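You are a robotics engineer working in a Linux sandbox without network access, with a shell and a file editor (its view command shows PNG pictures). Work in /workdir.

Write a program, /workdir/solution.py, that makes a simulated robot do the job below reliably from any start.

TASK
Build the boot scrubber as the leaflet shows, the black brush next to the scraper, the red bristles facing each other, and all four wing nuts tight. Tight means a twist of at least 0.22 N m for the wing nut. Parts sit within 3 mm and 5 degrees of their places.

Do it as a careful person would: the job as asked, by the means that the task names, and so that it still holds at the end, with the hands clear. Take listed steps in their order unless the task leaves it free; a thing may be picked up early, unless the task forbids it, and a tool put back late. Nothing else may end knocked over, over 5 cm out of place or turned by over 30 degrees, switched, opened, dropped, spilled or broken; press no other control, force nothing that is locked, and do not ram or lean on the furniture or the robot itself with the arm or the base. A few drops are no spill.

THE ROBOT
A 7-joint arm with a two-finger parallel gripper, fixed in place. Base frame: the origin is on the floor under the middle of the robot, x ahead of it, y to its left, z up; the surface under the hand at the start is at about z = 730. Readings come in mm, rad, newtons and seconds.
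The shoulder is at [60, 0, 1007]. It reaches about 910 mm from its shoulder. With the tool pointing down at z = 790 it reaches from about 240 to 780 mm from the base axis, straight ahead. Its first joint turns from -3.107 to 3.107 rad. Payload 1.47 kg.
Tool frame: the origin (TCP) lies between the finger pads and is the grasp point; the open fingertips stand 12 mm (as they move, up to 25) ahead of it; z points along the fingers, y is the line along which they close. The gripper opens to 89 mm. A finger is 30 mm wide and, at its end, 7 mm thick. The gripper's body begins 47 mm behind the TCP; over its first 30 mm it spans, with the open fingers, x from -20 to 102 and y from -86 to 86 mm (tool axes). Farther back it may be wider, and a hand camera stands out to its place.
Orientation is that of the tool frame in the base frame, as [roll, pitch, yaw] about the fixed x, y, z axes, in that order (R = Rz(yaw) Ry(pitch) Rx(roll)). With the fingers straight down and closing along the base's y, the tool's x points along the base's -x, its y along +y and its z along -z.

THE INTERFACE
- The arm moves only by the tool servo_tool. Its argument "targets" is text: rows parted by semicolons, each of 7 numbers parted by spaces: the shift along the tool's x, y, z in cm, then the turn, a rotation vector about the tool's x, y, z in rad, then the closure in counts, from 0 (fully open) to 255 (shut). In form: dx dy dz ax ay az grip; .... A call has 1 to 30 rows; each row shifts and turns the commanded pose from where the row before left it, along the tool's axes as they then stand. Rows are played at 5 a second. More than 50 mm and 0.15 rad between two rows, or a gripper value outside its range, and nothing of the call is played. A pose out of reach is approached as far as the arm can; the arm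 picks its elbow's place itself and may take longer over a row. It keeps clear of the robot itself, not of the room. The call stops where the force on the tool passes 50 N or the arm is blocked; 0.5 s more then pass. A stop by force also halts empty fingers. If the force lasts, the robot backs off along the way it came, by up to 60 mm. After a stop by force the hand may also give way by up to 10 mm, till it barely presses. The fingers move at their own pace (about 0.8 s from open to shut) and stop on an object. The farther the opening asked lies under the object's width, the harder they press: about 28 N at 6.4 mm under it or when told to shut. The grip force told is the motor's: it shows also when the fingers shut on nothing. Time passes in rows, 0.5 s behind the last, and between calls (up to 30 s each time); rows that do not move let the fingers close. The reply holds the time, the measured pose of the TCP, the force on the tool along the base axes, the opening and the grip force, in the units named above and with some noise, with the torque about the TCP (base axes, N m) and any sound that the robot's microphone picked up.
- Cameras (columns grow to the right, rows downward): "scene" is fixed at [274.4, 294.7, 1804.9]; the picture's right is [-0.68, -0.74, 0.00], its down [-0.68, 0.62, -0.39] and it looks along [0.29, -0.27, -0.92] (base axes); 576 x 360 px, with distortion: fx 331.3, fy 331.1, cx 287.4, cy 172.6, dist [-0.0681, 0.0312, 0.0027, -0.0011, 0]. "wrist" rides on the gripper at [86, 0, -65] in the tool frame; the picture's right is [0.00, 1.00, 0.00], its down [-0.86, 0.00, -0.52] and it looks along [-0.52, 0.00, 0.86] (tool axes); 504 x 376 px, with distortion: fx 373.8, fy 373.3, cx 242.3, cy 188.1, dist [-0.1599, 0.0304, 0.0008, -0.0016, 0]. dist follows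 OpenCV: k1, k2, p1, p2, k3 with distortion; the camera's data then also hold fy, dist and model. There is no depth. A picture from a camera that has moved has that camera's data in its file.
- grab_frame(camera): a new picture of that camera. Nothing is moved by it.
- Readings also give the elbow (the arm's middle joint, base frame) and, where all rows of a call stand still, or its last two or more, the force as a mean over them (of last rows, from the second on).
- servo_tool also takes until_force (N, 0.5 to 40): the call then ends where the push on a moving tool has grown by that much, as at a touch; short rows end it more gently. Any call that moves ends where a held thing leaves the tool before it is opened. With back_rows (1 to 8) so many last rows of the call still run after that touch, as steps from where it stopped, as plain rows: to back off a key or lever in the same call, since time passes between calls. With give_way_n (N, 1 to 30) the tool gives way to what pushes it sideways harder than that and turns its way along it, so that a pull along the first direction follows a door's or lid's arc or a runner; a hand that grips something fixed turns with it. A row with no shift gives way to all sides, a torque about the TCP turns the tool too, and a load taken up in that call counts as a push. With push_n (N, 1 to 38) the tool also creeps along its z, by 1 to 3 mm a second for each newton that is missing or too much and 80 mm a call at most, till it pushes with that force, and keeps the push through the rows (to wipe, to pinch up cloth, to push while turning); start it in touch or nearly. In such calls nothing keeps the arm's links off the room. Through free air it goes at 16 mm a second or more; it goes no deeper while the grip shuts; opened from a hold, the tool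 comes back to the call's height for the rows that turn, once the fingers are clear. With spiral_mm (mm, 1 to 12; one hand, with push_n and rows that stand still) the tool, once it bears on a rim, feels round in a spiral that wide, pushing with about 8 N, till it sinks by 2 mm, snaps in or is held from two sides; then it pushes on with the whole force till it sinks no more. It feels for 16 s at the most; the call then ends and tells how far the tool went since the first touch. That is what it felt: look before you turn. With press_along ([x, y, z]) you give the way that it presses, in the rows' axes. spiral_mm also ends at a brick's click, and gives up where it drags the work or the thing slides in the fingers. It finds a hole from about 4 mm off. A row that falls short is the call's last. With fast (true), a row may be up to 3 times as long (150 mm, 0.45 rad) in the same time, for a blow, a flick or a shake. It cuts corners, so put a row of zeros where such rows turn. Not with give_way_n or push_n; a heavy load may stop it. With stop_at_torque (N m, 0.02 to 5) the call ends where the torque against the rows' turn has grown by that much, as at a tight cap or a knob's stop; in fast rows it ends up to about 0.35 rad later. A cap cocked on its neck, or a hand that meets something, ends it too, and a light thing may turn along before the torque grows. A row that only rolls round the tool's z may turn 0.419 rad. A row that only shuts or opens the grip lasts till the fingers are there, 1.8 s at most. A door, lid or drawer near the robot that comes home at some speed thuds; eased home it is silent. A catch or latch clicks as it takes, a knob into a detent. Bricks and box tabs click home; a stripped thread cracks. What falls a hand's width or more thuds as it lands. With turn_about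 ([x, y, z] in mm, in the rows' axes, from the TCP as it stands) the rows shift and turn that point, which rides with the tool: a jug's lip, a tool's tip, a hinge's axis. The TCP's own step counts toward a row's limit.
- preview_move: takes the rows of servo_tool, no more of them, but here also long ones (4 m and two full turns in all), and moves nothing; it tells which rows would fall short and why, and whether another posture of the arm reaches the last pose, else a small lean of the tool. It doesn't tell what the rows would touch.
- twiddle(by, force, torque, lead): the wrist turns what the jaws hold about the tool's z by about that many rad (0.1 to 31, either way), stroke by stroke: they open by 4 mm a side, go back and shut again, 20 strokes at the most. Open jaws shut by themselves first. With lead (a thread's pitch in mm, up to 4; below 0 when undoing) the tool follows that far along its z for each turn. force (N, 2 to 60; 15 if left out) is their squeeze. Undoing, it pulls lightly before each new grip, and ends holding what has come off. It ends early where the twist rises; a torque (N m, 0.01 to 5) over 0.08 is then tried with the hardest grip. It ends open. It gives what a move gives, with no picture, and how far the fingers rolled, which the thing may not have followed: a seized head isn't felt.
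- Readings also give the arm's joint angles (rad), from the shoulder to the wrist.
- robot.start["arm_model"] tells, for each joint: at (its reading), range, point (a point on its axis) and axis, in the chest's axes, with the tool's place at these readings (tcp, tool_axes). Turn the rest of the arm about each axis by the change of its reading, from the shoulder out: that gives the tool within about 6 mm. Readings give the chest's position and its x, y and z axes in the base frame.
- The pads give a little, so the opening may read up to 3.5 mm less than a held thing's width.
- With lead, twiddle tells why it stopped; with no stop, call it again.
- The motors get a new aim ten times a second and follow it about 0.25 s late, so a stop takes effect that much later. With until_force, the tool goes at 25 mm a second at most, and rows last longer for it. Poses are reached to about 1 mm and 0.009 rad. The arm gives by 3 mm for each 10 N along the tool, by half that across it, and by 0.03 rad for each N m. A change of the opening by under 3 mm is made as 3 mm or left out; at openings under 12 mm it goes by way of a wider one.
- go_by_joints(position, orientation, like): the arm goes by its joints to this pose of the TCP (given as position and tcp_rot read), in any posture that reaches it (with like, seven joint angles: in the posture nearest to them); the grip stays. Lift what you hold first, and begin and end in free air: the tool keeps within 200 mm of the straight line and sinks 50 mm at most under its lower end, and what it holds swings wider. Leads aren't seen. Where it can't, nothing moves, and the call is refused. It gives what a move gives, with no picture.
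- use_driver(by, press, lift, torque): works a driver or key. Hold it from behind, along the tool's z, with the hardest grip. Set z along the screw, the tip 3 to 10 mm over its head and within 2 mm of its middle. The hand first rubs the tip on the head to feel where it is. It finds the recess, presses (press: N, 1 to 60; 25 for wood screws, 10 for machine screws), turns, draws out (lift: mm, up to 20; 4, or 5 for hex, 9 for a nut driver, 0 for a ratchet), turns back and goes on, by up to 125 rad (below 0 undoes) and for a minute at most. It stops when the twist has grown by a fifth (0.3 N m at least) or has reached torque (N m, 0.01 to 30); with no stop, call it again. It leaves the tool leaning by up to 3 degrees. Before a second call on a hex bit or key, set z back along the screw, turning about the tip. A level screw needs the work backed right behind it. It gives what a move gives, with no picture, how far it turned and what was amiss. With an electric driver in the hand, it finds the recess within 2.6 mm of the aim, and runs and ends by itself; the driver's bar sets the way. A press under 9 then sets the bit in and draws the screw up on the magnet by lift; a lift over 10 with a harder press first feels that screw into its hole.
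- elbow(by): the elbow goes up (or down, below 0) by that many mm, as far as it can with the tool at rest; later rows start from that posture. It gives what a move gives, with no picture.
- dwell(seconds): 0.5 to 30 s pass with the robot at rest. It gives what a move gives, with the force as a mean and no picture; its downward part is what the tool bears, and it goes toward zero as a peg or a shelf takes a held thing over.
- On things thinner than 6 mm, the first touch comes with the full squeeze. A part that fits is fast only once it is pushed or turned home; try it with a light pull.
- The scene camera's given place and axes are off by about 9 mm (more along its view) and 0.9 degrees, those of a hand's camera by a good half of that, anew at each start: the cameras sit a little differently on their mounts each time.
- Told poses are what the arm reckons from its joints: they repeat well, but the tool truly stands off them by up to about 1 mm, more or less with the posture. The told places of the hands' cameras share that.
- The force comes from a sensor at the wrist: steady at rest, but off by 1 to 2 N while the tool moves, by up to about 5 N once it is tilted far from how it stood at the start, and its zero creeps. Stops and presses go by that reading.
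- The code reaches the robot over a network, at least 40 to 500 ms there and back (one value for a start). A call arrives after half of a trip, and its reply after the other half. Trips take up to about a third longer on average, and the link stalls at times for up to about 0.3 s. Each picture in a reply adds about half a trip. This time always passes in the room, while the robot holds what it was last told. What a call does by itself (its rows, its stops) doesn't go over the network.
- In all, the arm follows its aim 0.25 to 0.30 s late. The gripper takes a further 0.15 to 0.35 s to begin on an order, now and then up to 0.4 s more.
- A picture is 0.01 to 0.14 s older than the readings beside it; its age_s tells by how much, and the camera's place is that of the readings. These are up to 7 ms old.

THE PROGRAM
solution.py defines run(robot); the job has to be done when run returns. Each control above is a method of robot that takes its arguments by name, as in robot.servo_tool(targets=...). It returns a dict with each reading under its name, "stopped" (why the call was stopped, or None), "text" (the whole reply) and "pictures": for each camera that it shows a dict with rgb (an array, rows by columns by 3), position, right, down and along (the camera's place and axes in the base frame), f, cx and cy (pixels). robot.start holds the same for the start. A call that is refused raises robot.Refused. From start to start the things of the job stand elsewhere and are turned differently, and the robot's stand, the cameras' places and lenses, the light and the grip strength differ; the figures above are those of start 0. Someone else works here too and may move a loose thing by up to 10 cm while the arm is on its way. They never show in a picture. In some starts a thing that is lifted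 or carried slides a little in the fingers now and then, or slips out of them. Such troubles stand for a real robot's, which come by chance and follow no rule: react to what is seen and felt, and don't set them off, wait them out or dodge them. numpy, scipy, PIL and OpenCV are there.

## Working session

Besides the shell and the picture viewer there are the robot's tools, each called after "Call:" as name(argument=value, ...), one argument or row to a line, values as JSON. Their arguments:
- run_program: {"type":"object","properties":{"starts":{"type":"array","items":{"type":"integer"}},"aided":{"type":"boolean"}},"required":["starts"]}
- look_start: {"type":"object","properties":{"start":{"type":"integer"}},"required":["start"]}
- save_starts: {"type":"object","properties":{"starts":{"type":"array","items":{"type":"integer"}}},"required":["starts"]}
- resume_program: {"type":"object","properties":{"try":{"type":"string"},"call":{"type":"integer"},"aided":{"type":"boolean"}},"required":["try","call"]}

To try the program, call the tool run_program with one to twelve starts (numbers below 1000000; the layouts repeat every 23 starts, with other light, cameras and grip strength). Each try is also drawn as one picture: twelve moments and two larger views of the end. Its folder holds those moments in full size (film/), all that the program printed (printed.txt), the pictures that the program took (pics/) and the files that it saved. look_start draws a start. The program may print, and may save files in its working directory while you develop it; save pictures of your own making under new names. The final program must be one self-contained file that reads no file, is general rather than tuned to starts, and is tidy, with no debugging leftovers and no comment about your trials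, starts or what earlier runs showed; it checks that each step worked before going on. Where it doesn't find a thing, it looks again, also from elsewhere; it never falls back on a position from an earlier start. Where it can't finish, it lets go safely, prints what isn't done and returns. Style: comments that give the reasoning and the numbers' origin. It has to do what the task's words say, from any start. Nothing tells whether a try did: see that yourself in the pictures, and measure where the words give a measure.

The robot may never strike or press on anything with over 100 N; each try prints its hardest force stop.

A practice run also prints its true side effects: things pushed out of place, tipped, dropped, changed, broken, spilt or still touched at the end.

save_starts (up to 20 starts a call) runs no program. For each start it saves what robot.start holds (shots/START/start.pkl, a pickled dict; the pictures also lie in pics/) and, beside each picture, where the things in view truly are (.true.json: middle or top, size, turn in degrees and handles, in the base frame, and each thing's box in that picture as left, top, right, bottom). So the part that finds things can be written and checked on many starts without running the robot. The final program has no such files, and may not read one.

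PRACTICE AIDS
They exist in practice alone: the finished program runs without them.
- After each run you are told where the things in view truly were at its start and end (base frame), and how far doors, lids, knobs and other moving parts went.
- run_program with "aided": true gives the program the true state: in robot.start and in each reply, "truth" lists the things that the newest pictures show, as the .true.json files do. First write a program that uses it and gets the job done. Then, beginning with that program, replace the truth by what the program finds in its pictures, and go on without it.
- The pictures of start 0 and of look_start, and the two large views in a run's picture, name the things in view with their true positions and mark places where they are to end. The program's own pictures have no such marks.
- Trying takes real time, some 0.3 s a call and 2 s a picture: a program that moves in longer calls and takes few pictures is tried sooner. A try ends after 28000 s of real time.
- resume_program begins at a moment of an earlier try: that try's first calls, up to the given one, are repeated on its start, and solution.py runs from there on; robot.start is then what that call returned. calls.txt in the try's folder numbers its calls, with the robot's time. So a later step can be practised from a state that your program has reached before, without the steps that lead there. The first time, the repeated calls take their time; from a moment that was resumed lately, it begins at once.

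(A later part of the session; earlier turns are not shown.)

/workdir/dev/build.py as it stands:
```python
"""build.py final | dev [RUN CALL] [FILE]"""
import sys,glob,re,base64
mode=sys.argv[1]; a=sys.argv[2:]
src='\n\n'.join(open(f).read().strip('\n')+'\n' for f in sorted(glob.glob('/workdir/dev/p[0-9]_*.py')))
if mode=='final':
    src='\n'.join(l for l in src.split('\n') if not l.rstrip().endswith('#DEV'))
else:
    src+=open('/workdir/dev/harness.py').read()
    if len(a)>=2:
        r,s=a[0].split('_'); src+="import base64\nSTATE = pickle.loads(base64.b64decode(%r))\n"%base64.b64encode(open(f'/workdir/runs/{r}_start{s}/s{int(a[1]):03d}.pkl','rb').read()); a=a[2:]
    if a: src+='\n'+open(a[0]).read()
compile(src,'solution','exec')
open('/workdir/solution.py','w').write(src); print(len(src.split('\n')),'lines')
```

```bash
cd /workdir/dev; wc -l p*.py harness.py build.py; cat p1_geom.py
```

```text
  132 p1_geom.py
  204 p2_view.py
  188 p3_parts.py
  294 p4_scene.py
  174 p5_arm.py
  278 p6_plan.py
  472 p7_job.py
   67 harness.py
   13 build.py
 1822 total
import itertools
from collections import namedtuple

import cv2
import numpy as np
from scipy.optimize import least_squares  #DEV
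from scipy.spatial import ConvexHull
from scipy.spatial.transform import Rotation

# ----------------------------------------------------------------------------------------
# Poses (4 x 4, millimetres) and convex solids
# ----------------------------------------------------------------------------------------
X, Y, Z = np.eye(3)


def unit(v):
    return v / np.maximum(np.linalg.norm(v, axis=-1, keepdims=True), 1e-12)


def pose(position=(0, 0, 0), rotation=np.eye(3)):
    T = np.eye(4)
    T[:3, :3], T[:3, 3] = rotation, position
    return T


def shift(x=0.0, y=0.0, z=0.0):
    return pose((x, y, z))


def placed(T, position):
    return pose(position, T[:3, :3])


def rotation_of(vector):
    return cv2.Rodrigues(np.array(vector, float))[0]


def vector_of(rotation):
    return Rotation.from_matrix(rotation).as_rotvec()


def turn(axis, degrees):
    return pose(rotation=rotation_of(axis * np.radians(degrees)))


def inverse(T):
    return pose(-T[:3, :3].T @ T[:3, 3], T[:3, :3].T)


def carry(T, points):
    return np.asarray(points, float) @ T[:3, :3].T + T[:3, 3]


def nudged(T, step):
    """T moved by step = (shift, rotation vector), both in its own axes."""
    return T @ pose(step[:3], rotation_of(step[3:]))


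def step_between(A, B):
    D = inverse(A) @ B
    return np.r_[D[:3, 3], vector_of(D[:3, :3])]


def swing(a, b):
    """The shortest rotation vector that turns direction a into direction b."""
    axis = np.cross(a, b)
    return unit(axis) * np.arctan2(np.linalg.norm(axis), a @ b)


def degrees_between(a, b):
    return np.degrees(np.arccos(np.clip(unit(a) @ unit(b), -1, 1)))


def heading(T):
    return np.degrees(np.arctan2(T[1, 0], T[0, 0]))


class Solid:
    """A convex body, with points strung along its edges for outlines and clearances."""

    def __init__(self, corners, spacing=2.0):
        hull = ConvexHull(np.array(corners, float))
        self.corners, self.middle = hull.points, hull.points.mean(0)
        self.radius = np.linalg.norm(self.corners - self.middle, axis=1).max()
        self.planes = np.unique(hull.equations.round(6), axis=0)
        samples = []
        for face, (triangle, neighbours) in enumerate(zip(hull.simplices, hull.neighbors)):
            for k, other in enumerate(neighbours):
                if other > face and hull.equations[face, :3] @ hull.equations[other, :3] < 0.9999:
                    a, b = np.delete(triangle, k)
                    count = max(1, round(np.linalg.norm(hull.points[a] - hull.points[b]) / spacing))
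                    samples += [(a, b, face, other, (i + 0.5) / count) for i in range(count)]
        samples = np.array(samples)
        a, b, left, right = samples[:, :4].astype(int).T
        self.ends = a, b, samples[:, 4:]  #DEV
        self.points = hull.points[a] + samples[:, 4:] * (hull.points[b] - hull.points[a])
        self.tangents = unit(hull.points[b] - hull.points[a])
        self.faces = hull.equations[left], hull.equations[right]

    def on_outline(self, eye):
        left, right = (face[:, :3] @ eye + face[:, 3] > 0 for face in self.faces)
        return left != right

    def entry(self, eye, points):
        """Where the rays from the eye enter the body (1 = at the point; inf = they miss)."""
        slope = (points - eye) @ self.planes[:, :3].T
        t = -(self.planes[:, :3] @ eye + self.planes[:, 3]) / np.where(abs(slope) < 1e-9, 1e-9, slope)
        near, far = np.where(slope < 0, t, 0).max(1), np.where(slope >= 0, t, np.inf).min(1)
        return np.where(near < far, near, np.inf)

    def gap(self, points):
        """A lower bound of each point's distance from the body; negative inside."""
        return (points @ self.planes[:, :3].T + self.planes[:, 3]).max(1)


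def box(xs, ys, zs, spacing=2.0):
    return Solid(list(itertools.product(xs, ys, zs)), spacing)


def ring(radius, z, x=0.0, y=0.0, sides=24):
    angles = np.arange(sides) * 2 * np.pi / sides
    return [(x + radius * np.cos(a), y + radius * np.sin(a), z) for a in angles]


def cylinder(radius, zs, x=0.0, y=0.0, sides=24, spacing=2.0):
    return Solid([p for z in zs for p in ring(radius, z, x, y, sides)], spacing)


def plate(outline_xz, thickness, spacing=2.0):
    return Solid([(x, s * thickness / 2, z) for x, z in outline_xz for s in (-1, 1)], spacing)
```

```bash
cd /workdir/dev; cat p2*.py p3*.py
```

```text
# ----------------------------------------------------------------------------------------
# Pictures of the hand camera, and fitting outlines to them
# ----------------------------------------------------------------------------------------
# The camera's stated place on the gripper; its true place is measured in every run.
STATED_MOUNT = pose((86, 0, -65), unit(np.array([[0, 1, 0], [-0.8568, 0, -0.5157], [-0.5157, 0, 0.8568]])).T)


def ramp(value, zero, one):
    return np.clip((value - zero) / (one - zero), 0, 1)


class View:
    def __init__(self, picture, opening, mount, balance):
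        u, _, vt = np.linalg.svd(np.array([picture["right"], picture["down"], picture["along"]]).T)
        self.tool = pose(picture["position"], u @ vt) @ inverse(STATED_MOUNT)
        self.opening, self.mount = opening, mount
        self.raw = picture["rgb"].astype(np.float32)
        self.size = np.array(self.raw.shape[1::-1])
        self.focal = np.array([picture["f"], picture.get("fy", picture["f"])])
        self.centre = np.array([picture["cx"], picture["cy"]])
        self.lens = np.array(picture.get("dist", np.zeros(5)), float)
        self.set_balance(balance)

    def set_balance(self, balance):
        """Scores from 0 to 1 for each material, once the board has its usual colour."""
        self.rgb = self.raw * np.float32(balance)
        r, g, b = cv2.split(cv2.GaussianBlur(self.rgb, (0, 0), 0.7) + 3)
        light = (r + g + b) / 3
        steel = ramp(b / r, 0.72, 0.90) * ramp(g / r, 1.12, 1.05)
        glint = ramp(self.raw[..., 0], 200, 230) * ramp(g / r, 0.87, 0.92) * ramp(b / g, 0.96, 0.88)
        black = np.maximum(ramp(light, 110, 75) * ramp(g / r, 1.13, 1.06) * ramp(b / r, 0.74, 0.86),
                           ramp(light, 62, 44) * ramp(g / r, 1.32, 1.22) * ramp(g / r, 0.70, 0.77))
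        self.score = {
            "green": ramp(g / r, 0.88, 1.04),
            "dark": ramp(light, 85, 45),
            # The grey mat in shadow is nearly black too, so this score goes on rising with darkness.
            "black": black * (1 + 1.2 * np.log(np.clip(80 / light, 1, 2.6))),
            "brass": np.maximum(ramp(b / g, 0.60, 0.44) * ramp(g / r, 0.56, 0.64), glint * ramp(g / r, 1.08, 1.04)),
            "red": ramp(g / r, 0.52, 0.42) * ramp(b / g, 0.60, 0.72),
            "brown": ramp(g / r, 0.79, 0.73) * ramp(g / r, 0.48, 0.56) * ramp(b / g, 0.58, 0.68) * ramp(r, 150, 120),
            "wood": ramp(g / r, 0.98, 0.90) * ramp(g / r, 0.62, 0.72) * ramp(light, 35, 60),
            "steel": steel,
            "not steel": 1 - steel,
            "shade": -np.log(light),
        }

    @property
    def camera(self):
        return self.tool @ self.mount

    @property
    def eye(self):
        return self.camera[:3, 3]

    def project(self, points):
        q = carry(inverse(self.camera), points)
        n = q[..., :2] / np.maximum(q[..., 2:], 1.0)
        x, y = n[..., 0], n[..., 1]
        r2 = np.minimum(x * x + y * y, 2.0)
        k1, k2, p1, p2, k3 = self.lens
        bent = n * (1 + r2 * (k1 + r2 * (k2 + r2 * k3)))[..., None]
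        bent += np.stack([2 * p1 * x * y + p2 * (r2 + 2 * x * x), p1 * (r2 + 2 * y * y) + 2 * p2 * x * y], -1)
        return bent * self.focal + self.centre

    def rays(self, pixels):
        n = (np.array(pixels, float).reshape(-1, 1, 2) - self.centre) / self.focal
        n = cv2.undistortPointsIter(n, np.eye(3), self.lens, None, None, (cv2.TERM_CRITERIA_COUNT, 20, 0))
        return np.c_[n[:, 0], np.ones(len(n))] @ self.camera[:3, :3].T

    def at_height(self, pixels, z):
        rays = self.rays(pixels)
        return self.eye + rays * (z - self.eye[2]) / rays[:, 2:]

    def pixel_size(self, points):
        return np.linalg.norm(points - self.eye, axis=-1) / self.focal[0]

    def within(self, pixels, margin=2):
        return ((pixels >= margin) & (pixels <= self.size - 1 - margin)).all(-1)

    @staticmethod
    def sample(image, pixels):
        pixels = np.float32(pixels)
        return cv2.remap(image, pixels[..., 0], pixels[..., 1], cv2.INTER_LINEAR, borderMode=cv2.BORDER_REPLICATE)


def in_the_way(view, middle, radius, bodies):
    """Those (solid, pose) bodies that may hide some of the ball round `middle`."""
    sight, distance = unit(middle - view.eye), np.linalg.norm(middle - view.eye)
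    near = []
    for solid, T in bodies:
        to_body = carry(T, solid.middle) - view.eye
        along = np.clip(to_body @ sight, 0, distance)
        if np.linalg.norm(to_body - along * sight) < solid.radius + radius * min(1, (along + solid.radius) / distance):
            near.append((solid, T))
    return near


def hidden(view, points, bodies, before=0.999):
    """Which points have one of the (solid, pose) bodies in their line of sight."""
    result = np.zeros(len(points), bool)
    for solid, T in bodies:
        back = inverse(T)
        result |= solid.entry(carry(back, view.eye), carry(back, points)) < before
    return result


def outline(view, feature, T, blockers=()):
    """The visible outline of a feature at pose T: points in its frame, outward normals in the picture."""
    eye, own = carry(inverse(T), view.eye), [(s, T) for s in feature.solids + feature.masks]
    found = []
    for k, solid in enumerate(feature.solids):
        rim = solid.on_outline(eye)
        points, tangents = solid.points[rim], solid.tangents[rim]
        out = unit(np.cross(tangents, points - eye))
        out *= np.sign((out * (points - solid.middle)).sum(1))[:, None]
        pixels = view.project(carry(T, points))
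        normals = unit(view.project(carry(T, points + 0.1 * tangents)) - pixels)[:, ::-1] * (1, -1)
        out *= 2.5 * view.pixel_size(carry(T, points))[:, None]
        beside = carry(T, points + out)
        normals *= np.sign((normals * (view.project(beside) - pixels)).sum(1))[:, None]
        keep = view.within(pixels, 4) & ~hidden(view, beside, own[:k] + own[k + 1:], np.inf)
        keep &= ~hidden(view, beside, blockers, 1.0) & ~hidden(view, carry(T, points - out), blockers)
        found.append((points[keep], normals[keep]))
    return [np.concatenate(column) for column in zip(*found)]


def find_edges(view, material, pixels, normals, reach):
    """Along each normal, the pixel where the material ends, and by how much its score drops."""
    steps = np.arange(-reach - 2, reach + 2.25, 0.5)
    profile = view.sample(view.score[material], pixels[:, None] + steps[:, None] * normals[:, None])
    drop = (profile[:, :-8] + profile[:, 2:-6] - profile[:, 6:-2] - profile[:, 8:]) / 2
    steps = steps[4:-4]
    best = (drop * (1 - 0.5 * (steps / reach) ** 2)).argmax(1)
    offset = steps[best]
    # The scores saturate, so the edge is refined to where the two sides' colours mix by half.
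    near = np.arange(-2.5, 2.75, 0.5)
    for _ in range(2):
        colours = view.sample(view.rgb, pixels[:, None] + (offset[:, None] + near)[..., None] * normals[:, None])
        inner, outer = colours[:, :2].mean(1, keepdims=True), colours[:, -2:].mean(1, keepdims=True)
        share = ((colours - outer) * (inner - outer)).sum(2) / (((inner - outer) ** 2).sum(2) + 1e-3)
        offset = offset + np.clip((np.clip(share, 0, 1).mean(1) - 0.5) * 5.5, -1, 1)
    edges = pixels + offset[:, None] * normals
    return edges, drop[np.arange(len(best)), best] * view.within(edges, 3)


class Edges:
    """The edges in a picture that lie within `reach` mm of a feature's outline."""

    def __init__(self, view, feature, T, blockers, reach):
        self.view = view
        self.points, self.normals = outline(view, feature, T, blockers)
        self.pixels, self.noise = np.zeros((0, 2)), 1.0
        if len(self.points):
            size = np.median(view.pixel_size(carry(T, self.points)))
            reach = np.clip(max(reach, 2 * feature.roughness) / size, 2, 40)
            pixels, drop = find_edges(view, feature.material, view.project(carry(T, self.points)), self.normals, reach)
            clear = drop > 0.35
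            self.points, self.normals, self.pixels = self.points[clear], self.normals[clear], pixels[clear]
            self.noise = reach / 4

    def misfit(self, T):
        return ((self.view.project(carry(T, self.points)) - self.pixels) * self.normals).sum(1) / self.noise


def robust_steps(misfit, x, spread, rounds=3):
    """Gauss-Newton with Cauchy weights, and a prior of the given spread round x = 0."""
    for _ in range(rounds):
        r = misfit(x)
        J = np.stack([(misfit(x + d) - r) * 1e3 for d in np.diag(spread * 1e-3)], 1)
        weight = 0.25 / (1 + r * r)    # neighbouring edge points err together, so each counts a quarter
        x = x - spread * np.linalg.solve(J.T @ (J * weight[:, None]) + np.eye(len(x)), J.T @ (weight * r) + x / spread)
    return x


def fit(features, T, views, blockers, spread, frame, reaches):
    """Move pose T till the outlines lie on the pictures' edges; spread is (mm x 3, degrees x 3) in `frame`."""
    inside, spread = inverse(frame) @ T, np.r_[spread[:3], np.radians(spread[3:])]
    step = np.zeros(6)
    for reach in reaches:
        edges = [Edges(view, feature, nudged(frame, step) @ inside, near, reach)
                 for view, near in zip(views, blockers) for feature in features]

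        def misfit(x):
            moved = nudged(frame, x) @ inside
            return np.concatenate([e.misfit(moved) for e in edges])

        step = robust_steps(misfit, step, spread)
    return nudged(frame, step) @ inside


def contrast(features, T, views, blockers):
    """How well pose T explains the pictures (1 = the material ends all along the outline), and mm of outline seen."""
    drops = []
    for view, near in zip(views, blockers):
        for feature in features:
            points, normals = outline(view, feature, T, near)
            if len(points):
                points = carry(T, points)
                across = normals * (1.5 + (0.4 + 1.5 * feature.roughness) / view.pixel_size(points))[:, None]
                inner, outer = view.sample(view.score[feature.material], view.project(points) + np.stack([-across, across]))
                drops += list(np.clip(inner - outer, 0, 1))
    return float(np.mean(drops)) if drops else 0.0, 2.0 * len(drops)


# ----------------------------------------------------------------------------------------
# The kit. Sizes were measured in close pictures of the hand camera.
# ----------------------------------------------------------------------------------------
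# An outline to look for: the union of `solids`, save where `masks` lie before or behind it.
# Bristles are ragged by `roughness` mm.
Feature = namedtuple("Feature", "material solids masks roughness", defaults=([], 0.0))

# The base's frame has its origin in the middle of the plate's top, x away from the scraper.
BOARD_TOP, TABLE_TOP, STUD_TOP, RIM_TOP, POST_TOP = -7.0, -18.0, 87.0, 10.0, 30.0
BOARD_X, BOARD_Y = (-178.0, 138.0), (-390.0, 390.0)
POCKETS_X, SLOT_X = (-50.0, 12.0, 74.0), -98.0
STUDS_X, STUDS_Y = (80.0, -56.0), (92.0, -92.0)
STUDS = [(x, y) for x in STUDS_X for y in STUDS_Y]
BRUSH_SEAT, STRIP_SEAT, NUT_SEAT = 36.0, 70.0, 73.0    # tube 36, side brush 34, strip 3
SUPPORT_TOP = BOARD_TOP + 9

PLATE = Solid([p for x in (-102.8, 102.8) for y in (-105.8, 105.8) for z in (-5, 0) for p in ring(12.5, z, x, y, 16)], 4)
PLATE_OUTLINE = Feature("green", [PLATE])
STANDING_FIXTURES = (
    [cylinder(4, (0, STUD_TOP), x, y, 6, 6) for x, y in STUDS]
    + [box((-105, -91), (58 * s, 76 * s), (0, POST_TOP), 6) for s in (-1, 1)]
    # What holds the parts ready on the board: bars for the strips, blocks for the scraper, pegs for the tubes.
    + [box((x - 4, x + 4), (151 * s, 193 * s), (BOARD_TOP, SUPPORT_TOP), 6) for x in (-20, 69) for s in (-1, 1)]
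    + [box((-111, -90), (y - 7, y + 7), (BOARD_TOP, BOARD_TOP + 13), 6) for y in (-345, -255)]
    + [cylinder(3, (BOARD_TOP, BOARD_TOP + 10), -140, y, 6, 6) for y in (186, 242, 298, 354)])
FLAT_FIXTURES = [
    box((-600, 600), (-900, 900), (-200, TABLE_TOP), 1000),
    box(BOARD_X, BOARD_Y, (-30, BOARD_TOP), 8),
    box((-115, 115), (-118, 118), (-30, 0), 8)] + [box((x - 25, x + 25), (-65, 65), (0, RIM_TOP), 8) for x in POCKETS_X]
# The leaflet leans back behind the board's left half.
LEAFLET = Solid([(x, y, z) for y in (90, 490) for x, z in ((140, TABLE_TOP), (400, TABLE_TOP), (400, 280), (330, 280))], 20)


def ground_under(x, y):
    """The height of the plate, board or table at a place in the base's frame."""
    if abs(x) < 115 and abs(y) < 118:
        return 0.0
    return BOARD_TOP if BOARD_X[0] < x < BOARD_X[1] and BOARD_Y[0] < y < BOARD_Y[1] else TABLE_TOP


def rounded_block(length, width, height, radius):
    ways = unit(np.array([w for w in itertools.product((-1, 0, 1), repeat=3) if any(w)], float))
    core = itertools.product((radius - length / 2, length / 2 - radius), (radius - width / 2, width / 2 - radius),
                             (radius, height - radius))
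    return Solid([corner + radius * way for corner in core for way in ways])


def tapered(lower, upper):
    return Solid([(sx * x, sy * y, z) for x, y, z in (lower, upper) for sx in (-1, 1) for sy in (-1, 1)])


def holes(material, radius, z):
    return Feature(material, [cylinder(radius, (z - 0.02, z), x, spacing=9) for x in (-68, 68)])


class Kind:
    """A sort of part. Its frame has the origin in the middle of its foot, x along it and z up as built in."""

    def __init__(self, name, count, solids, features, patch, rests, twins, in_hand=None):
        self.name, self.count, self.solids, self.features = name, count, solids, features
        # In the hand, bristles are too near to give a clean outline, while wood shows well over the green plate.
        self.features_in_hand = in_hand or features
        self.patch = patch    # length, width and height of the patch of colour that gives it away from above
        self.rests = rests    # how it may lie, seen from the foot of that patch
        self.twins = twins    # the turns that leave it looking the same
        self.corners = np.vstack([s.corners for s in solids])
        self.middle = (self.corners.min(0) + self.corners.max(0)) / 2
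        self.radius = np.linalg.norm(self.corners - self.middle, axis=1).max()
        self.small = self.radius < 30
        if self.small:
            grid = np.stack(np.meshgrid(*[np.arange(-21, 37, 1.2)] * 3), -1).reshape(-1, 3)
            self.filling = grid[np.min([s.gap(grid) for s in solids], 0) < 0] - self.middle


AS_IS, HALF_TURN = np.eye(4), turn(Z, 180)


def upside_down(axis, height):
    return shift(z=height) @ turn(axis, 180)


def sole_brush(black):
    block, tufts = rounded_block(120, 40, 15.5, 2), box((-53.5, 53.5), (-13.5, 13.5), (15.5, 29))
    strays = tapered((56, 17, 15.5), (61, 23, 39))
    solids, twins = [box((-60, 60), (-20, 20), (0, 38), 4)], [AS_IS, HALF_TURN]
    if black:
        features = [Feature("black", [block], [strays]), Feature("black", [block, tapered((54, 14, 15.5), (55, 15, 31))], [], 1.5)]
        return Kind("black sole brush", 1, solids, features, (120, 42, 18), [AS_IS], twins, features[:1])
    return Kind("brown sole brush", 2, solids, [Feature("brown", [tufts], [], 1.5)], (109, 30, 24), [AS_IS], twins,
                [Feature("wood", [block], [strays])])


def scraper():
    top = [(-70, 50), (-50, 50), (-40, 44), (40, 44), (50, 50), (70, 50)]
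    edge = [plate([a, b, (b[0], b[1] - 0.05), (a[0], a[1] - 0.05)], 4) for a, b in zip(top, top[1:])]
    edge.sort(key=lambda s: abs(s.middle[0]))
    return Kind("scraper", 1, [box((-70, 70), (-2, 2), (0, 47), 4)], [Feature("steel", edge)],
                (140, 5, 47), [AS_IS], [AS_IS, HALF_TURN])


def spacer_tube():
    body = cylinder(10, (0, 36))
    return Kind("spacer tube", 4, [body], [Feature("black", [body])], (22, 16, 14),
                [AS_IS] + [turn(Z, yaw) @ turn(X, 90) for yaw in range(0, 180, 12)], [AS_IS, upside_down(Y, 36)])


def side_brush():
    block, tufts = box((-92, 92), (-15, 15), (0, 34)), box((-82, 82), (15, 39.5), (4, 30))
    features = [Feature("red", [tufts], [block], 1.5), holes("shade", 4.75, 34)]
    return Kind("side brush", 2, [box((-92, 92), (-15, 15), (0, 34), 4), box((-82, 82), (15, 42), (3, 31), 4)], features,
                (162, 25, 24), [shift(y=-27), HALF_TURN @ shift(y=-27)], [AS_IS], [Feature("wood", [block]), features[1]])


def clamp_strip():
    body = box((-90, 90), (-14, 14), (0, 3))
    return Kind("clamp strip", 2, [body], [Feature("steel", [body]), holes("not steel", 4.55, 1.5)],
                (180, 28, 10), [shift(z=SUPPORT_TOP - BOARD_TOP), AS_IS], [AS_IS, HALF_TURN])


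def wing_nut():
    wing = [(7, 1), (12.5, 4.3), (18.7, 11.7), (19.3, 17.5), (16, 20.7), (11.5, 19), (7, 10)]
    solids = [cylinder(8, (0, 9.6))] + [plate([(s * x, z) for x, z in wing], 2.8, 1.5) for s in (-1, 1)]
    # It comes to rest in many ways, so all are tried, about 22 degrees apart.
    rests = [turn(Z, yaw) @ turn(X, lean) @ turn(Z, roll) for lean in np.arange(0, 181, 22.5)
             for yaw in np.linspace(0, 360, max(1, round(16 * np.sin(np.radians(lean)))), endpoint=False)
             for roll in np.arange(0, 180, 22.5)]
    return Kind("wing nut", 4, solids, [Feature("brass", solids)], (16, 10, 9), rests, [AS_IS, HALF_TURN])


BROWN, BLACK = sole_brush(black=False), sole_brush(black=True)
SCRAPER, TUBE, SIDE, STRIP, NUT = scraper(), spacer_tube(), side_brush(), clamp_strip(), wing_nut()
KINDS = [SIDE, BROWN, BLACK, STRIP, SCRAPER, TUBE, NUT]
WING_TIPS = [(-19.3, 0, 15), (19.3, 0, 15)]
# From how high each kind of part is guided into its seat.
ENTRY = {BROWN: RIM_TOP, BLACK: RIM_TOP, SCRAPER: POST_TOP, TUBE: STUD_TOP, SIDE: STUD_TOP, STRIP: STUD_TOP, NUT: STUD_TOP}


class Part:
    def __init__(self, kind, T):
        self.kind, self.T, self.built_in, self.tries = kind, T, False, 0

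    @property
    def middle(self):
        return carry(self.T, self.kind.middle)

    @property
    def bodies(self):
        return [(solid, self.T) for solid in self.kind.solids]


# ----------------------------------------------------------------------------------------
# The gripper's shape, in the tool frame
# ----------------------------------------------------------------------------------------
def fingertip(opening):
    """How far the fingertips stand ahead of the TCP: they swing on links 55 mm long."""
    return 23.6 - 55 + np.sqrt(55 ** 2 - (opening / 2 - 8.9) ** 2)


PADS = [box((-13.85, 13.85), (0, 2 * s), (-42, -0.6), 1.5) for s in (-1, 1)]
BLADES = [box((-15, 15), (2 * s, 8.05 * s), (-46, 0), 1.5) for s in (-1, 1)]
KNUCKLES = [box((-14, 14), (8 * s, 14 * s), (-46, -15), 3) for s in (-1, 1)]
LINKS = [Solid([(x, s * y, z) for x in (-20, 20) for y, z in ((0, -36), (24, -36), (0, -75), (42, -75))], 5) for s in (-1, 1)]
# The outer links' elbows stand out farthest; they were felt out against a built-in side brush.
ELBOWS = [Solid([(x, s * y, z) for x in (-13, 13) for y, z in ((20, -50), (31, -54), (50, -65), (55, -72), (55, -90), (20, -90))], 4)
          for s in (-1, 1)]
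GRIPPER_BODY = [box((-20, 20), (-55, 55), (-77, -47), 10), box((20, 103), (-48, 48), (-110, -47), 10),
                box((-42, 42), (-55, 55), (-170, -77), 10)]


def finger_frames(tool, opening):
    return [tool @ shift(0, s * opening / 2, fingertip(opening)) for s in (-1, 1)]


def finger_bodies(tool, opening):
    frames = finger_frames(tool, opening)
    return [(pair[side], frames[side]) for pair in (PADS, BLADES, KNUCKLES, LINKS) for side in (0, 1)]


def skin(solid, spacing):
    """Points all over a solid's surface."""
    spans = zip(solid.corners.min(0), solid.corners.max(0))
    grid = np.array(list(itertools.product(*[np.linspace(a, b, int((b - a) / spacing) + 2) for a, b in spans])))
    return np.vstack([solid.corners, solid.points, grid[abs(solid.gap(grid) + spacing / 2) < spacing / 2 + 0.01]])


# The front 33 mm of each finger are what the camera's place is measured by.
FINGER_FRONTS = [Feature("dark", [box((-13.85, 13.85), (0, 2 * s), (-33, -0.6)), box((-15, 15), (2 * s, 8.05 * s), (-33, 0))],
                         [box((-15, 15), (0, 8 * s), (-46, -33)), KNUCKLES[side], LINKS[side]]) for side, s in enumerate((-1, 1))]
```

```bash
cd /workdir/dev; cat p4*.py p5*.py
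```

```text
# ----------------------------------------------------------------------------------------
# Finding things
# ----------------------------------------------------------------------------------------
CELL = 2.0    # mm a cell, in the maps that are searched from above
FLAT, LOOSE = np.array([10, 10, 0.3, 0.2, 0.2, 10]), np.array([10, 10, 6, 12, 12, 15])
GRIPPED = np.array([0.6, 0.15, 0.25, 0.15, 0.3, 0.15])    # in the tool's axes: the pads leave little free
ROUGH_PLATE_HEIGHT = 748.0    # the table is at about 730, the board is 11 thick and the plate stands 7 high
# A true fit's contrast is mostly 0.7 to 1, a false one's under 0.6; what was found once is believed more readily.
CONVINCING, STILL_THERE = 0.68, 0.5


def colour_balance(view):
    """Channel gains that give the board, the largest warm surface in view, its usual colour."""
    colours = view.raw[::4, ::4].reshape(-1, 3) + 1
    colours = colours[colours.mean(1) > 0.6 * np.median(colours)]
    warmth = colours[:, 0] / colours[:, 1]
    warm = colours[warmth > np.mean(np.percentile(warmth, (10, 80)))]
    return np.array([150, 122, 89]) / np.median(warm, 0)


def uncovered(view, bodies, margin=5):
    """A mask of the pixels that none of the bodies covers."""
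    mask = np.ones(view.raw.shape[:2], np.uint8)
    for solid, T in bodies:
        points = carry(T, np.vstack([solid.corners, solid.points[::4]]))
        points = points[(points - view.eye) @ view.camera[:3, 2] > 15]
        if len(points):
            cv2.fillConvexPoly(mask, cv2.convexHull(view.project(points).clip(-3000, 3000).astype(np.int32)), 0)
    return cv2.erode(mask, np.ones((2 * margin + 1,) * 2)).astype(np.float32)


def evidence(view, material, mask, points):
    """The material's score at points in space, and whether they can be seen at all."""
    pixels = view.project(points)
    ahead = (points - view.eye) @ view.camera[:3, 2] > 20
    return view.sample(view.score[material], pixels), view.sample(mask, pixels) * view.within(pixels) * ahead


def patches(view, material, mask, size, frame, bounds, cell=CELL, least=0.3):
    """Strength and pose (best first) of the rectangles of a material that show in the plane z = 0 of `frame`."""
    xs, ys = (np.arange(low, high, cell) for low, high in bounds)
    if min(len(xs), len(ys)) < 10:
        return []
    grid = np.stack(np.meshgrid(xs, ys, [0.0]), -1)[:, :, 0]
    score, seen = (np.float32(a) for a in evidence(view, material, mask, carry(frame, grid)))
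    if (score * seen).sum() * cell ** 2 < 0.3 * size[0] * size[1]:
        return []
    if material == "brass":
        score = cv2.morphologyEx(score, cv2.MORPH_CLOSE, np.ones((5, 5)))    # fills a nut's bore
    half = int((np.hypot(*size) / 2 + 8) / cell) + 1
    u, v = np.meshgrid(*[np.arange(-half, half + 1) * cell] * 2)
    best, best_yaw = np.full(score.shape, -1.0), np.zeros(score.shape)
    for yaw in np.arange(0, 180, 30 if size[0] < 50 else 5 if size[1] > 10 else 3):
        c, s = np.cos(np.radians(yaw)), np.sin(np.radians(yaw))
        out = np.maximum(abs(u * c + v * s) - size[0] / 2, abs(v * c - u * s) - size[1] / 2)
        inside, around = np.float32(out <= 0), np.float32((out > 4) & (out < 8 + cell))
        response = (cv2.filter2D((score + np.minimum(score, 1) - 1) * seen, -1, inside / inside.sum(), borderType=cv2.BORDER_CONSTANT)
                    - cv2.filter2D(score * seen, -1, around / around.sum(), borderType=cv2.BORDER_CONSTANT))
        best_yaw[response > best] = yaw
        best = np.maximum(best, response)
    found = []
    while best.max() > least and len(found) < 8:
        peak = np.unravel_index(best.argmax(), best.shape)
        place = pose(grid[peak]) @ turn(Z, best_yaw[peak])
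        found.append((best[peak], frame @ place))
        local = abs(carry(inverse(place), grid))
        best[(local[..., 0] < 0.8 * size[0]) & (local[..., 1] < max(size[1], 14))] = -1
    return found


class Scene:
    """What is known of the base and the parts."""

    def __init__(self, base):
        self.base, self.parts, self.last_seen = base, [], {}

    def ground(self, point):
        return self.base[2, 3] + ground_under(*carry(inverse(self.base), point)[:2])

    def loose(self, kind):
        return [part for part in self.parts if part.kind is kind and not part.built_in]

    def missing(self, kind):
        return kind.count - sum(part.kind is kind for part in self.parts)

    def standing(self, but=None):
        return ([(solid, self.base) for solid in STANDING_FIXTURES]
                + [body for part in self.parts if part is not but for body in part.bodies])

    def blockers(self, kind, T, views, but=None):
        """For each view, what may hide a part of this kind near pose T."""
        return [in_the_way(view, carry(T, kind.middle), kind.radius + 15,
                           self.standing(but) + finger_bodies(view.tool, view.opening)) for view in views]

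    def mask(self, view, but=None):
        others = [body for part in self.parts if part is not but for body in part.bodies]
        return uncovered(view, others + finger_bodies(view.tool, view.opening))

    def silhouette_guesses(self, kind, spot, views, but):
        """The poses of a small part whose shadows best cover its colour near `spot`, in all views."""
        cell, side, slack = 1.5, 30, 9
        steps = (np.arange(side + 2 * slack) - slack - side // 2 + 0.5) * cell
        turned = np.array([rest[:3, :3] for rest in kind.rests])
        total, sights = 0, []
        for view in views:
            sight = unit(spot - view.eye)
            across = unit(np.cross(sight, X))
            axes = np.array([across, np.cross(sight, across)])
            plane = spot + steps[:, None, None] * axes[0] + steps[None, :, None] * axes[1]
            score, seen = evidence(view, kind.features[0].material, self.mask(view, but), plane)
            low, high = np.percentile(score * seen, (30, 97))
            votes = np.clip(2 * (score - low) / max(high - low, 0.7) - 1, -1, 1) * seen
            windows = np.lib.stride_tricks.sliding_window_view(np.float32(votes), (side, side))
            index = ((axes @ turned) @ kind.filling.T / cell + side // 2).astype(int).clip(0, side - 1)
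            shadows = np.zeros((len(turned), side * side), np.float32)
            np.put_along_axis(shadows, index[:, 0] * side + index[:, 1], 1, 1)
            gain = shadows @ windows.reshape(-1, side * side).T
            total = total + gain.max(1)
            if seen.mean() > 0.4:
                sights.append((axes, (np.array(np.divmod(gain.argmax(1), 2 * slack + 1)).T - slack) * cell))
        guesses = []
        for k in {0, *np.argsort(-total)[:8 if kind is NUT else 3]}:    # upright is always worth a try
            # It lies on each line of sight, and (with a fifth of the weight) touches the ground.
            height = self.ground(spot) - ((kind.corners - kind.middle) @ turned[k][2]).min() - spot[2]
            offset = np.linalg.lstsq(np.vstack([axes for axes, _ in sights] + [0.2 * Z]),
                                     np.concatenate([found[k] for _, found in sights] + [[0.2 * height]]), rcond=None)[0]
            guesses.append(pose(spot + offset, turned[k]) @ pose(-kind.middle))
        return guesses

    def resting_poses(self, kind, T):
        """The ways in which a part seen near pose T can truly rest: level, or leaning on the board's edge."""
        axis = T[:3, 2]
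        if kind is NUT and axis[2] < 0.96:
            return []
        level = unit(axis * (1, 1, 0)) if kind is TUBE and abs(axis[2]) < 0.7 else Z * np.sign(axis[2])
        T = inverse(self.base) @ pose(carry(T, kind.middle), rotation_of(swing(axis, level)) @ T[:3, :3]) @ pose(-kind.middle)
        corners, middle = carry(T, kind.corners), carry(T, kind.middle)
        T = shift(z=-corners[:, 2].min()) @ T
        floors = {ground_under(*(middle + 6 * way)[:2]) for way in (X, -X, Y, -Y)}
        poses = [shift(z=floor) @ T for floor in floors | ({SUPPORT_TOP} if kind is STRIP else set())]
        for out, edge in ((X, BOARD_X[1]), (-X, -BOARD_X[0]), (Y, BOARD_Y[1]), (-Y, -BOARD_Y[0])):
            overhang = corners @ out - edge
            if not kind.small and overhang.min() < 0 < middle @ out - edge + 6:
                lean = np.degrees(np.arctan2(BOARD_TOP - TABLE_TOP, overhang.max()))
                hinge = pose(middle * (1, 1, 0) + BOARD_TOP * Z) @ turn(np.cross(Z, out), lean) @ pose(-middle * (1, 1, 0)) @ T
                poses.append(shift(z=TABLE_TOP - carry(hinge, kind.corners)[:, 2].min()) @ hinge)
        return [self.base @ T for T in poses]

    def grounded(self, kind, T, eye):
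        """One view hardly tells distance: a pose that floats or is sunk, slid along the line of sight to the ground."""
        sight, start = unit(carry(T, kind.middle) - eye), T
        for _ in range(3):
            gap = min(point[2] - min(self.ground(point + 2 * way) for way in (X, -X, Y, -Y)) for point in carry(T, kind.corners))
            T = pose(-sight * gap / sight[2]) @ T
        return [T] if abs(T[2, 3] - start[2, 3]) > 1.5 else []

    def best_fit(self, kind, guesses, views, but=None):
        """The pose that explains the views best, and its contrast. A true resting pose counts as the likelier."""
        blockers = self.blockers(kind, guesses[0], views, but)

        def rated(T, spread, reaches):
            T = fit(kind.features, T, views, blockers, spread, pose(carry(T, kind.features[0].solids[0].middle)), reaches)
            value, length = contrast(kind.features, T, views, blockers)
            return value * min(1, length / (3.5 * kind.radius)), T

        def best(ratings):
            return sorted(ratings, key=lambda rating: -rating[0])

        if kind.small:
            rough = best(rated(T, LOOSE if kind is NUT else FLAT, (4, 2)) for T in guesses)
            free = best(rated(T, LOOSE, (2, 1, 0.6)) for _, T in rough[:3 if kind is NUT else 1])[0]
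            poses = self.resting_poses(kind, free[1]) or self.grounded(kind, free[1], views[0].eye)
            resting = [rated(T, FLAT, (3, 1.5, 0.6)) for T in poses]
        else:
            rough = best(rated(T, FLAT, (10, 5, 2)) for T in guesses)
            resting = [rated(T, FLAT, (6, 3, 1.5, 0.6)) for T in self.resting_poses(kind, rough[0][1])]
            free = rated(best(rough + resting)[0][1], LOOSE, (10, 6, 4, 2, 1))
        enough = free[0] - 0.04 if kind.small else min(free[0] - 0.12, 0.6)
        value, T = best(resting)[0] if resting and best(resting)[0][0] > enough else free
        return T, value

    def confirm(self, part, views):
        """Measure a known part anew; False if it is no longer there."""
        kind = part.kind
        guesses = self.silhouette_guesses(kind, part.middle, views, part) if kind.small else []
        T, value = self.best_fit(kind, guesses + [part.T], views, part)
        if value > STILL_THERE:
            part.T = T
        part.value = value  #DEV
        return value > STILL_THERE

    def showing(self, point, views, but=None):
        """The (at most three) nearest of the views that show a point."""
        clear = [view for view in views if view.within(view.project(point), 12) and not hidden(
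            view, point[None], in_the_way(view, point, 0, self.standing(but) + finger_bodies(view.tool, view.opening)), 0.95)]
        return sorted(clear, key=lambda view: np.linalg.norm(view.eye - point))[:3]

    def forget_what_has_gone(self, views):
        for part in [part for part in self.parts if not part.built_in]:
            kind, seen_in = part.kind, self.showing(part.middle, views, part)
            value, length = contrast(kind.features, part.T, seen_in, self.blockers(kind, part.T, seen_in, part))
            if length > 3 * kind.radius and value < STILL_THERE and not self.confirm(part, seen_in):
                self.forget(part)

    def forget(self, part):
        self.parts.remove(part)
        self.last_seen[part.kind] = part.middle

    def seeds(self, kind, view):
        """Where the view has patches of the kind's colour, with their strengths."""
        length, width, height = kind.patch
        frame = self.base @ shift(z=BOARD_TOP + height - (5 if kind.small else 0))
        seen = carry(inverse(frame), view.at_height(view.size * np.array([(0, 0), (1, 0), (0, 1), (1, 1)]), frame[2, 3]))
        bounds = np.clip([seen.min(0)[:2], seen.max(0)[:2]], (-380, -620), (260, 620)).T
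        found = patches(view, kind.features[0].material, self.mask(view), (length, width), frame, bounds)
        for _, seed in found:
            seed[:3, 3] = view.at_height(view.project(seed[:3, 3]), self.ground(seed[:3, 3]) + height)[0]
        return [(strength, seed, view) for strength, seed in found]

    def search(self, views, least=CONVINCING):
        """Add the parts that the views show and that are not known yet."""
        for kind in filter(self.missing, KINDS):
            for _, seed, view in sorted((s for view in views for s in self.seeds(kind, view)), key=lambda s: -s[0])[:24]:
                spot = seed[:3, 3]
                if not self.missing(kind) or self.occupied(spot):
                    continue
                seen_in = self.showing(spot, views) or [view]
                guesses = (self.silhouette_guesses(kind, spot, seen_in, None) if kind.small else
                           [seed @ shift(z=-kind.patch[2]) @ rest for rest in kind.rests])
                T, value = self.best_fit(kind, guesses, seen_in)
                if value > least and not self.occupied(carry(T, kind.middle)):
                    self.parts.append(Part(kind, T))
                    self.parts[-1].value = value  #DEV

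    def occupied(self, point):
        return any(solid.gap(carry(inverse(T), [point]))[0] < 5
                   for solid, T in [b for part in self.parts for b in part.bodies] + [(LEAFLET, self.base)])


def plates_in(view):
    """Where the green plate may be, best first. The kit is laid out with the scraper's end towards the robot."""
    frame = shift(z=ROUGH_PLATE_HEIGHT)
    seen = view.at_height(view.size * np.array([(0, 0), (1, 0), (0, 1), (1, 1)]), ROUGH_PLATE_HEIGHT)[:, :2]
    found = patches(view, "green", uncovered(view, finger_bodies(view.tool, view.opening)), (234, 234), frame,
                    np.array([seen.min(0), seen.max(0)]).T, cell=4.0, least=0.4)
    return [placed(turn(Z, (heading(T) + 45) % 90 - 45), T[:3, 3]) for _, T in found]


def calibrate(views, base):
    """The camera's place on the gripper and the base's pose, from the outlines of the fingers and the plate."""
    spread = np.r_[5, 5, 5, np.radians([1, 1, 1]), 15, 15, 8, np.radians([0.1, 0.1, 5])]
    step = np.zeros(12)

    def base_for(x):
        for view in views:
            view.mount = nudged(STATED_MOUNT, x[:6])
        return nudged(base, x[6:])

    for reach in (12, 8, 4, 2, 1, 0.6, 0.6):
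        T = base_for(step)
        plates = [Edges(view, PLATE_OUTLINE, T, finger_bodies(view.tool, view.opening), 1.5 * reach) for view in views]
        fingers = [(Edges(view, FINGER_FRONTS[side], frame, finger_bodies(view.tool, view.opening)[1 - side::2], reach), frame)
                   for view in views for side, frame in enumerate(finger_frames(view.tool, view.opening))]

        def misfit(x):
            moved = base_for(x)
            return np.concatenate([0.6 * e.misfit(moved) for e in plates] + [e.misfit(frame) for e, frame in fingers])

        step = robust_steps(misfit, step, spread)
    base = base_for(step)
    return views[0].mount, base


def pose_in_hand(kind, held, view):
    """A held part's pose in the tool frame, measured anew; None if it is not as expected, and no slide explains that."""
    fingers, pads = [finger_bodies(view.tool, view.opening)], shift(z=fingertip(view.opening) - 5)

    def rated(guess, spread, reaches):
        T = fit(kind.features_in_hand, view.tool @ guess, [view], fingers, spread, view.tool @ pads, reaches)
        return (*contrast(kind.features_in_hand, T, [view], fingers), inverse(view.tool) @ T)

    value, length, T = rated(held, GRIPPED, (3, 2, 1, 0.6))
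    view.rating = value, length  #DEV
    if length < 12:    # too little of it shows to tell anything
        return held
    if value > STILL_THERE:
        return T
    # Its weight draws it down the pads, and may pivot it on them.
    down = view.tool[:3, :3].T @ -Z * (1, 0, 1)
    slid = [pose(way * down) @ pads @ turn(Y, pitch) @ inverse(pads) @ held for way in (0, 3, 6, 10) for pitch in (0, -8, 8, -20, 20)]
    ratings = [rated(guess, GRIPPED * (1.5, 1, 6, 1, 15, 1), (5, 3, 1.5, 0.6)) for guess in slid]
    value, _, T = max(ratings, key=lambda rating: rating[0] * min(1, rating[1] / (0.7 * length)))
    view.rating += value,  #DEV
    return T if value > CONVINCING else None
# ----------------------------------------------------------------------------------------
# The arm
# ----------------------------------------------------------------------------------------
STRETCH = 639.0    # shoulder to wrist; the elbow is straight, and locks, at about 645
MOST_FOLDED = 2.75    # rad at the elbow; from about 3 on, the wrist comes too near the arm's own foot
FULLY_OPEN = 89.0
STILL = np.zeros(6)


class Trouble(Exception):
    """A step did not work, and has to be begun anew."""


class GiveUp(Exception):
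    """The job cannot be finished."""


def pointing(yaw, tilt=0.0):
    """Fingers down with the camera towards `yaw`, then tilted so that the camera rises."""
    return turn(Z, yaw) @ turn(Y, -tilt) @ turn(X, 180)


def rolling(angle):
    """Steps that roll the hand about its axis; a row may roll by 0.419 rad."""
    count = int(abs(angle) / 0.41) + 1
    return [np.r_[0, 0, 0, 0, 0, angle / count]] * count


class Kinematics:
    def __init__(self, start):
        model, chest = start["arm_model"], pose(start["chest position"], np.array(start["chest axes"]).T)
        self.home, self.limits = np.array(model["at"]), np.array(model["range"])
        self.points, self.axes = carry(chest, model["point"]), unit(np.array(model["axis"]) @ chest[:3, :3].T)
        self.tool = chest @ pose(model["tcp"], rotation_of(vector_of(np.array(model["tool_axes"]).T)))
        self.shoulder = self.points[1]
        wrist = carry(inverse(self.tool), self.points[5])
        self.hand_length, self.wrist_offset = -wrist[2], np.hypot(*wrist[:2])

    def forward(self, joints):
        """The tool's pose, and a point on each joint's axis with its direction."""
        T, points, axes = np.eye(4), [], []
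        for point, axis, angle in zip(self.points, self.axes, joints - self.home):
            points.append(T[:3, :3] @ point + T[:3, 3])
            axes.append(T[:3, :3] @ axis)
            R = rotation_of(axis * angle)
            T = T @ pose(point - R @ point, R)
        return T @ self.tool, np.array(points), np.array(axes)

    def stretch(self, T):
        """An estimate of the distance from shoulder to wrist, which lies beside the tool's axis."""
        flange = carry(inverse(T), self.shoulder) + self.hand_length * Z
        return np.hypot(np.hypot(*flange[:2]) - self.wrist_offset, flange[2])

    def solve(self, T, near=None, spare=0.0):
        """Joint angles for a pose with the elbow up, or None if it is not in reach with so many mm to spare."""
        if self.stretch(T) > STRETCH - spare + 5:
            return None
        wrist = carry(T, -self.hand_length * Z) - self.shoulder
        azimuth = np.arctan2(wrist[1], wrist[0])
        roll = azimuth - np.arctan2(T[0, 1], -T[1, 1])
        joints = np.array([azimuth, 0.4, 0, 1.5, 0, 1, roll] if near is None else near, float)
        for _ in range(40):
            reached, points, axes = self.forward(joints)
            error = np.r_[(T[:3, 3] - reached[:3, 3]) / 300, vector_of(T[:3, :3] @ reached[:3, :3].T)]
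            J = np.vstack([np.cross(axes, reached[:3, 3] - points).T / 300, axes.T, 0.03 * np.eye(7)[2]])
            step = np.linalg.solve(J.T @ J + 1e-4 * np.eye(7), J.T @ np.r_[error, -0.03 * joints[2]])
            if np.linalg.norm(step) < 2e-3:
                break
            joints += step * min(1, 0.4 / abs(step).max())
        if near is None:
            joints[6] = (joints[6] + np.pi) % (2 * np.pi) - np.pi
        inside = (joints > self.limits[:, 0] + 0.08).all() and (joints < self.limits[:, 1] - 0.08).all()
        comfortable = np.linalg.norm(points[5] - self.shoulder) < STRETCH - spare and 0.5 < joints[3] < MOST_FOLDED - spare / 60
        return joints if inside and comfortable and np.linalg.norm(error) < 2e-3 else None


class Arm:
    """The robot's controls, in terms of the tool poses that go with the hand camera's pictures."""

    def __init__(self, robot):
        self.robot, self.kinematics = robot, Kinematics(robot.start)
        self.mount, self.balance = STATED_MOUNT, np.ones(3)
        # The readings stand off those poses by a millimetre or two, which every picture measures.
        self.offsets, self.closure = [np.zeros(3)], 0
        self.take(robot.start)
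        self.aim = self.reading

    def take(self, reply):
        self.reading = pose(reply["position"], Rotation.from_euler("xyz", reply["tcp_rot"]).as_matrix())
        self.joints, self.opening = np.array(reply["joint angles"]), reply["grip_width"]
        self.force, self.torque = np.array(reply["wrist_force"]), np.array(reply["wrist_torque"])
        self.squeeze, self.stopped = reply["gripper_force"], reply["stopped"]
        self.clock = reply["clock"]  #DEV

    @property
    def offset(self):
        return pose(np.mean(self.offsets[-6:], 0))

    @property
    def tool(self):
        return self.offset @ self.reading

    @property
    def target(self):
        """The commanded pose; unlike the reading it is free of the joints' play."""
        return self.offset @ self.aim

    def picture(self):
        view = View(self.robot.grab_frame(camera="wrist")["pictures"]["wrist"], self.opening, self.mount, self.balance)
        self.offsets.append(view.tool[:3, 3] - self.reading[:3, 3])
        keep(view)  #DEV
        return view

    def rows(self, steps, **options):
        """Play steps: shifts and turns (mm and rad, in the tool's axes), or openings. True if they ran to their end."""
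        for first in range(0, len(steps), 30):
            path, rows = [self.aim], []
            for step in steps[first:first + 30]:
                if np.isscalar(step):
                    self.set_opening(step)
                    step = STILL
                path += [nudged(path[-1], step * share) for share in (0.25, 0.5, 0.75, 1)]
                rows.append(" ".join(f"{value:.5f}" for value in (*step[:3] / 10, *step[3:])) + f" {self.closure}")
            self.take(self.robot.servo_tool(targets="; ".join(rows), **options))
            if self.stopped:    # the commanded pose is then as far along the rows as the tool got
                self.aim = min(path, key=lambda T: np.linalg.norm(step_between(T, self.reading) * (1, 1, 1, 50, 50, 50)))
            else:
                self.aim = path[-1]
            if "push_n" in options or np.linalg.norm(self.aim[:3, 3] - self.reading[:3, 3]) > 12:
                self.aim = self.reading
            if self.stopped:
                return False
        return True

    def steps_to(self, goal, pace, eased=True):
        """A straight way from the commanded pose, at most `pace` mm and 0.14 rad a row."""
        start = self.target
        way, twist = goal[:3, 3] - start[:3, 3], step_between(start, goal)[3:]
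        count = int(max(np.linalg.norm(way) / pace, np.linalg.norm(twist) / 0.14) * (1.6 if eased else 1)) + 1
        shares = np.linspace(0, 1, count + 1)
        if eased:
            shares = (1 - np.cos(np.pi * shares)) / 2
        path = [pose(start[:3, 3] + way * s, start[:3, :3] @ rotation_of(twist * s)) for s in shares]
        return [step_between(a, b) for a, b in zip(path, path[1:])]

    def move(self, goal, pace=45, **options):
        """Go straight to a pose where nothing should be in the way."""
        if not self.rows(self.steps_to(goal, pace, eased=not options), **options):
            raise Trouble(f"a move was stopped ({self.stopped})")

    def feel(self, goal, force, pace=1.0):
        """Go straight towards a pose; True if a touch ended the move."""
        return not self.rows(self.steps_to(goal, pace, eased=False), until_force=force)

    def swing_to(self, goal, joints):
        """Go to a pose by the joints; False if the robot finds no way there."""
        asked = inverse(self.offset) @ goal
        try:
            self.take(self.robot.go_by_joints(position=asked[:3, 3].tolist(), like=joints.tolist(),
                                              orientation=Rotation.from_matrix(asked[:3, :3]).as_euler("xyz").tolist()))
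        except self.robot.Refused:
            log('   swing refused', goal[:3, 3], attitude(goal), self.joints.round(2).tolist(), joints.round(2).tolist())  #DEV
            return False
        self.aim = self.reading if self.stopped else asked
        if self.stopped:
            raise Trouble(f"a move was stopped ({self.stopped})")
        return True

    def set_opening(self, millimetres):
        """The fingers take up this opening during the next move."""
        self.closure = int(np.clip(round((FULLY_OPEN - millimetres) / 0.349), 0, 255))

    def grip(self, millimetres):
        self.rows([millimetres])
```

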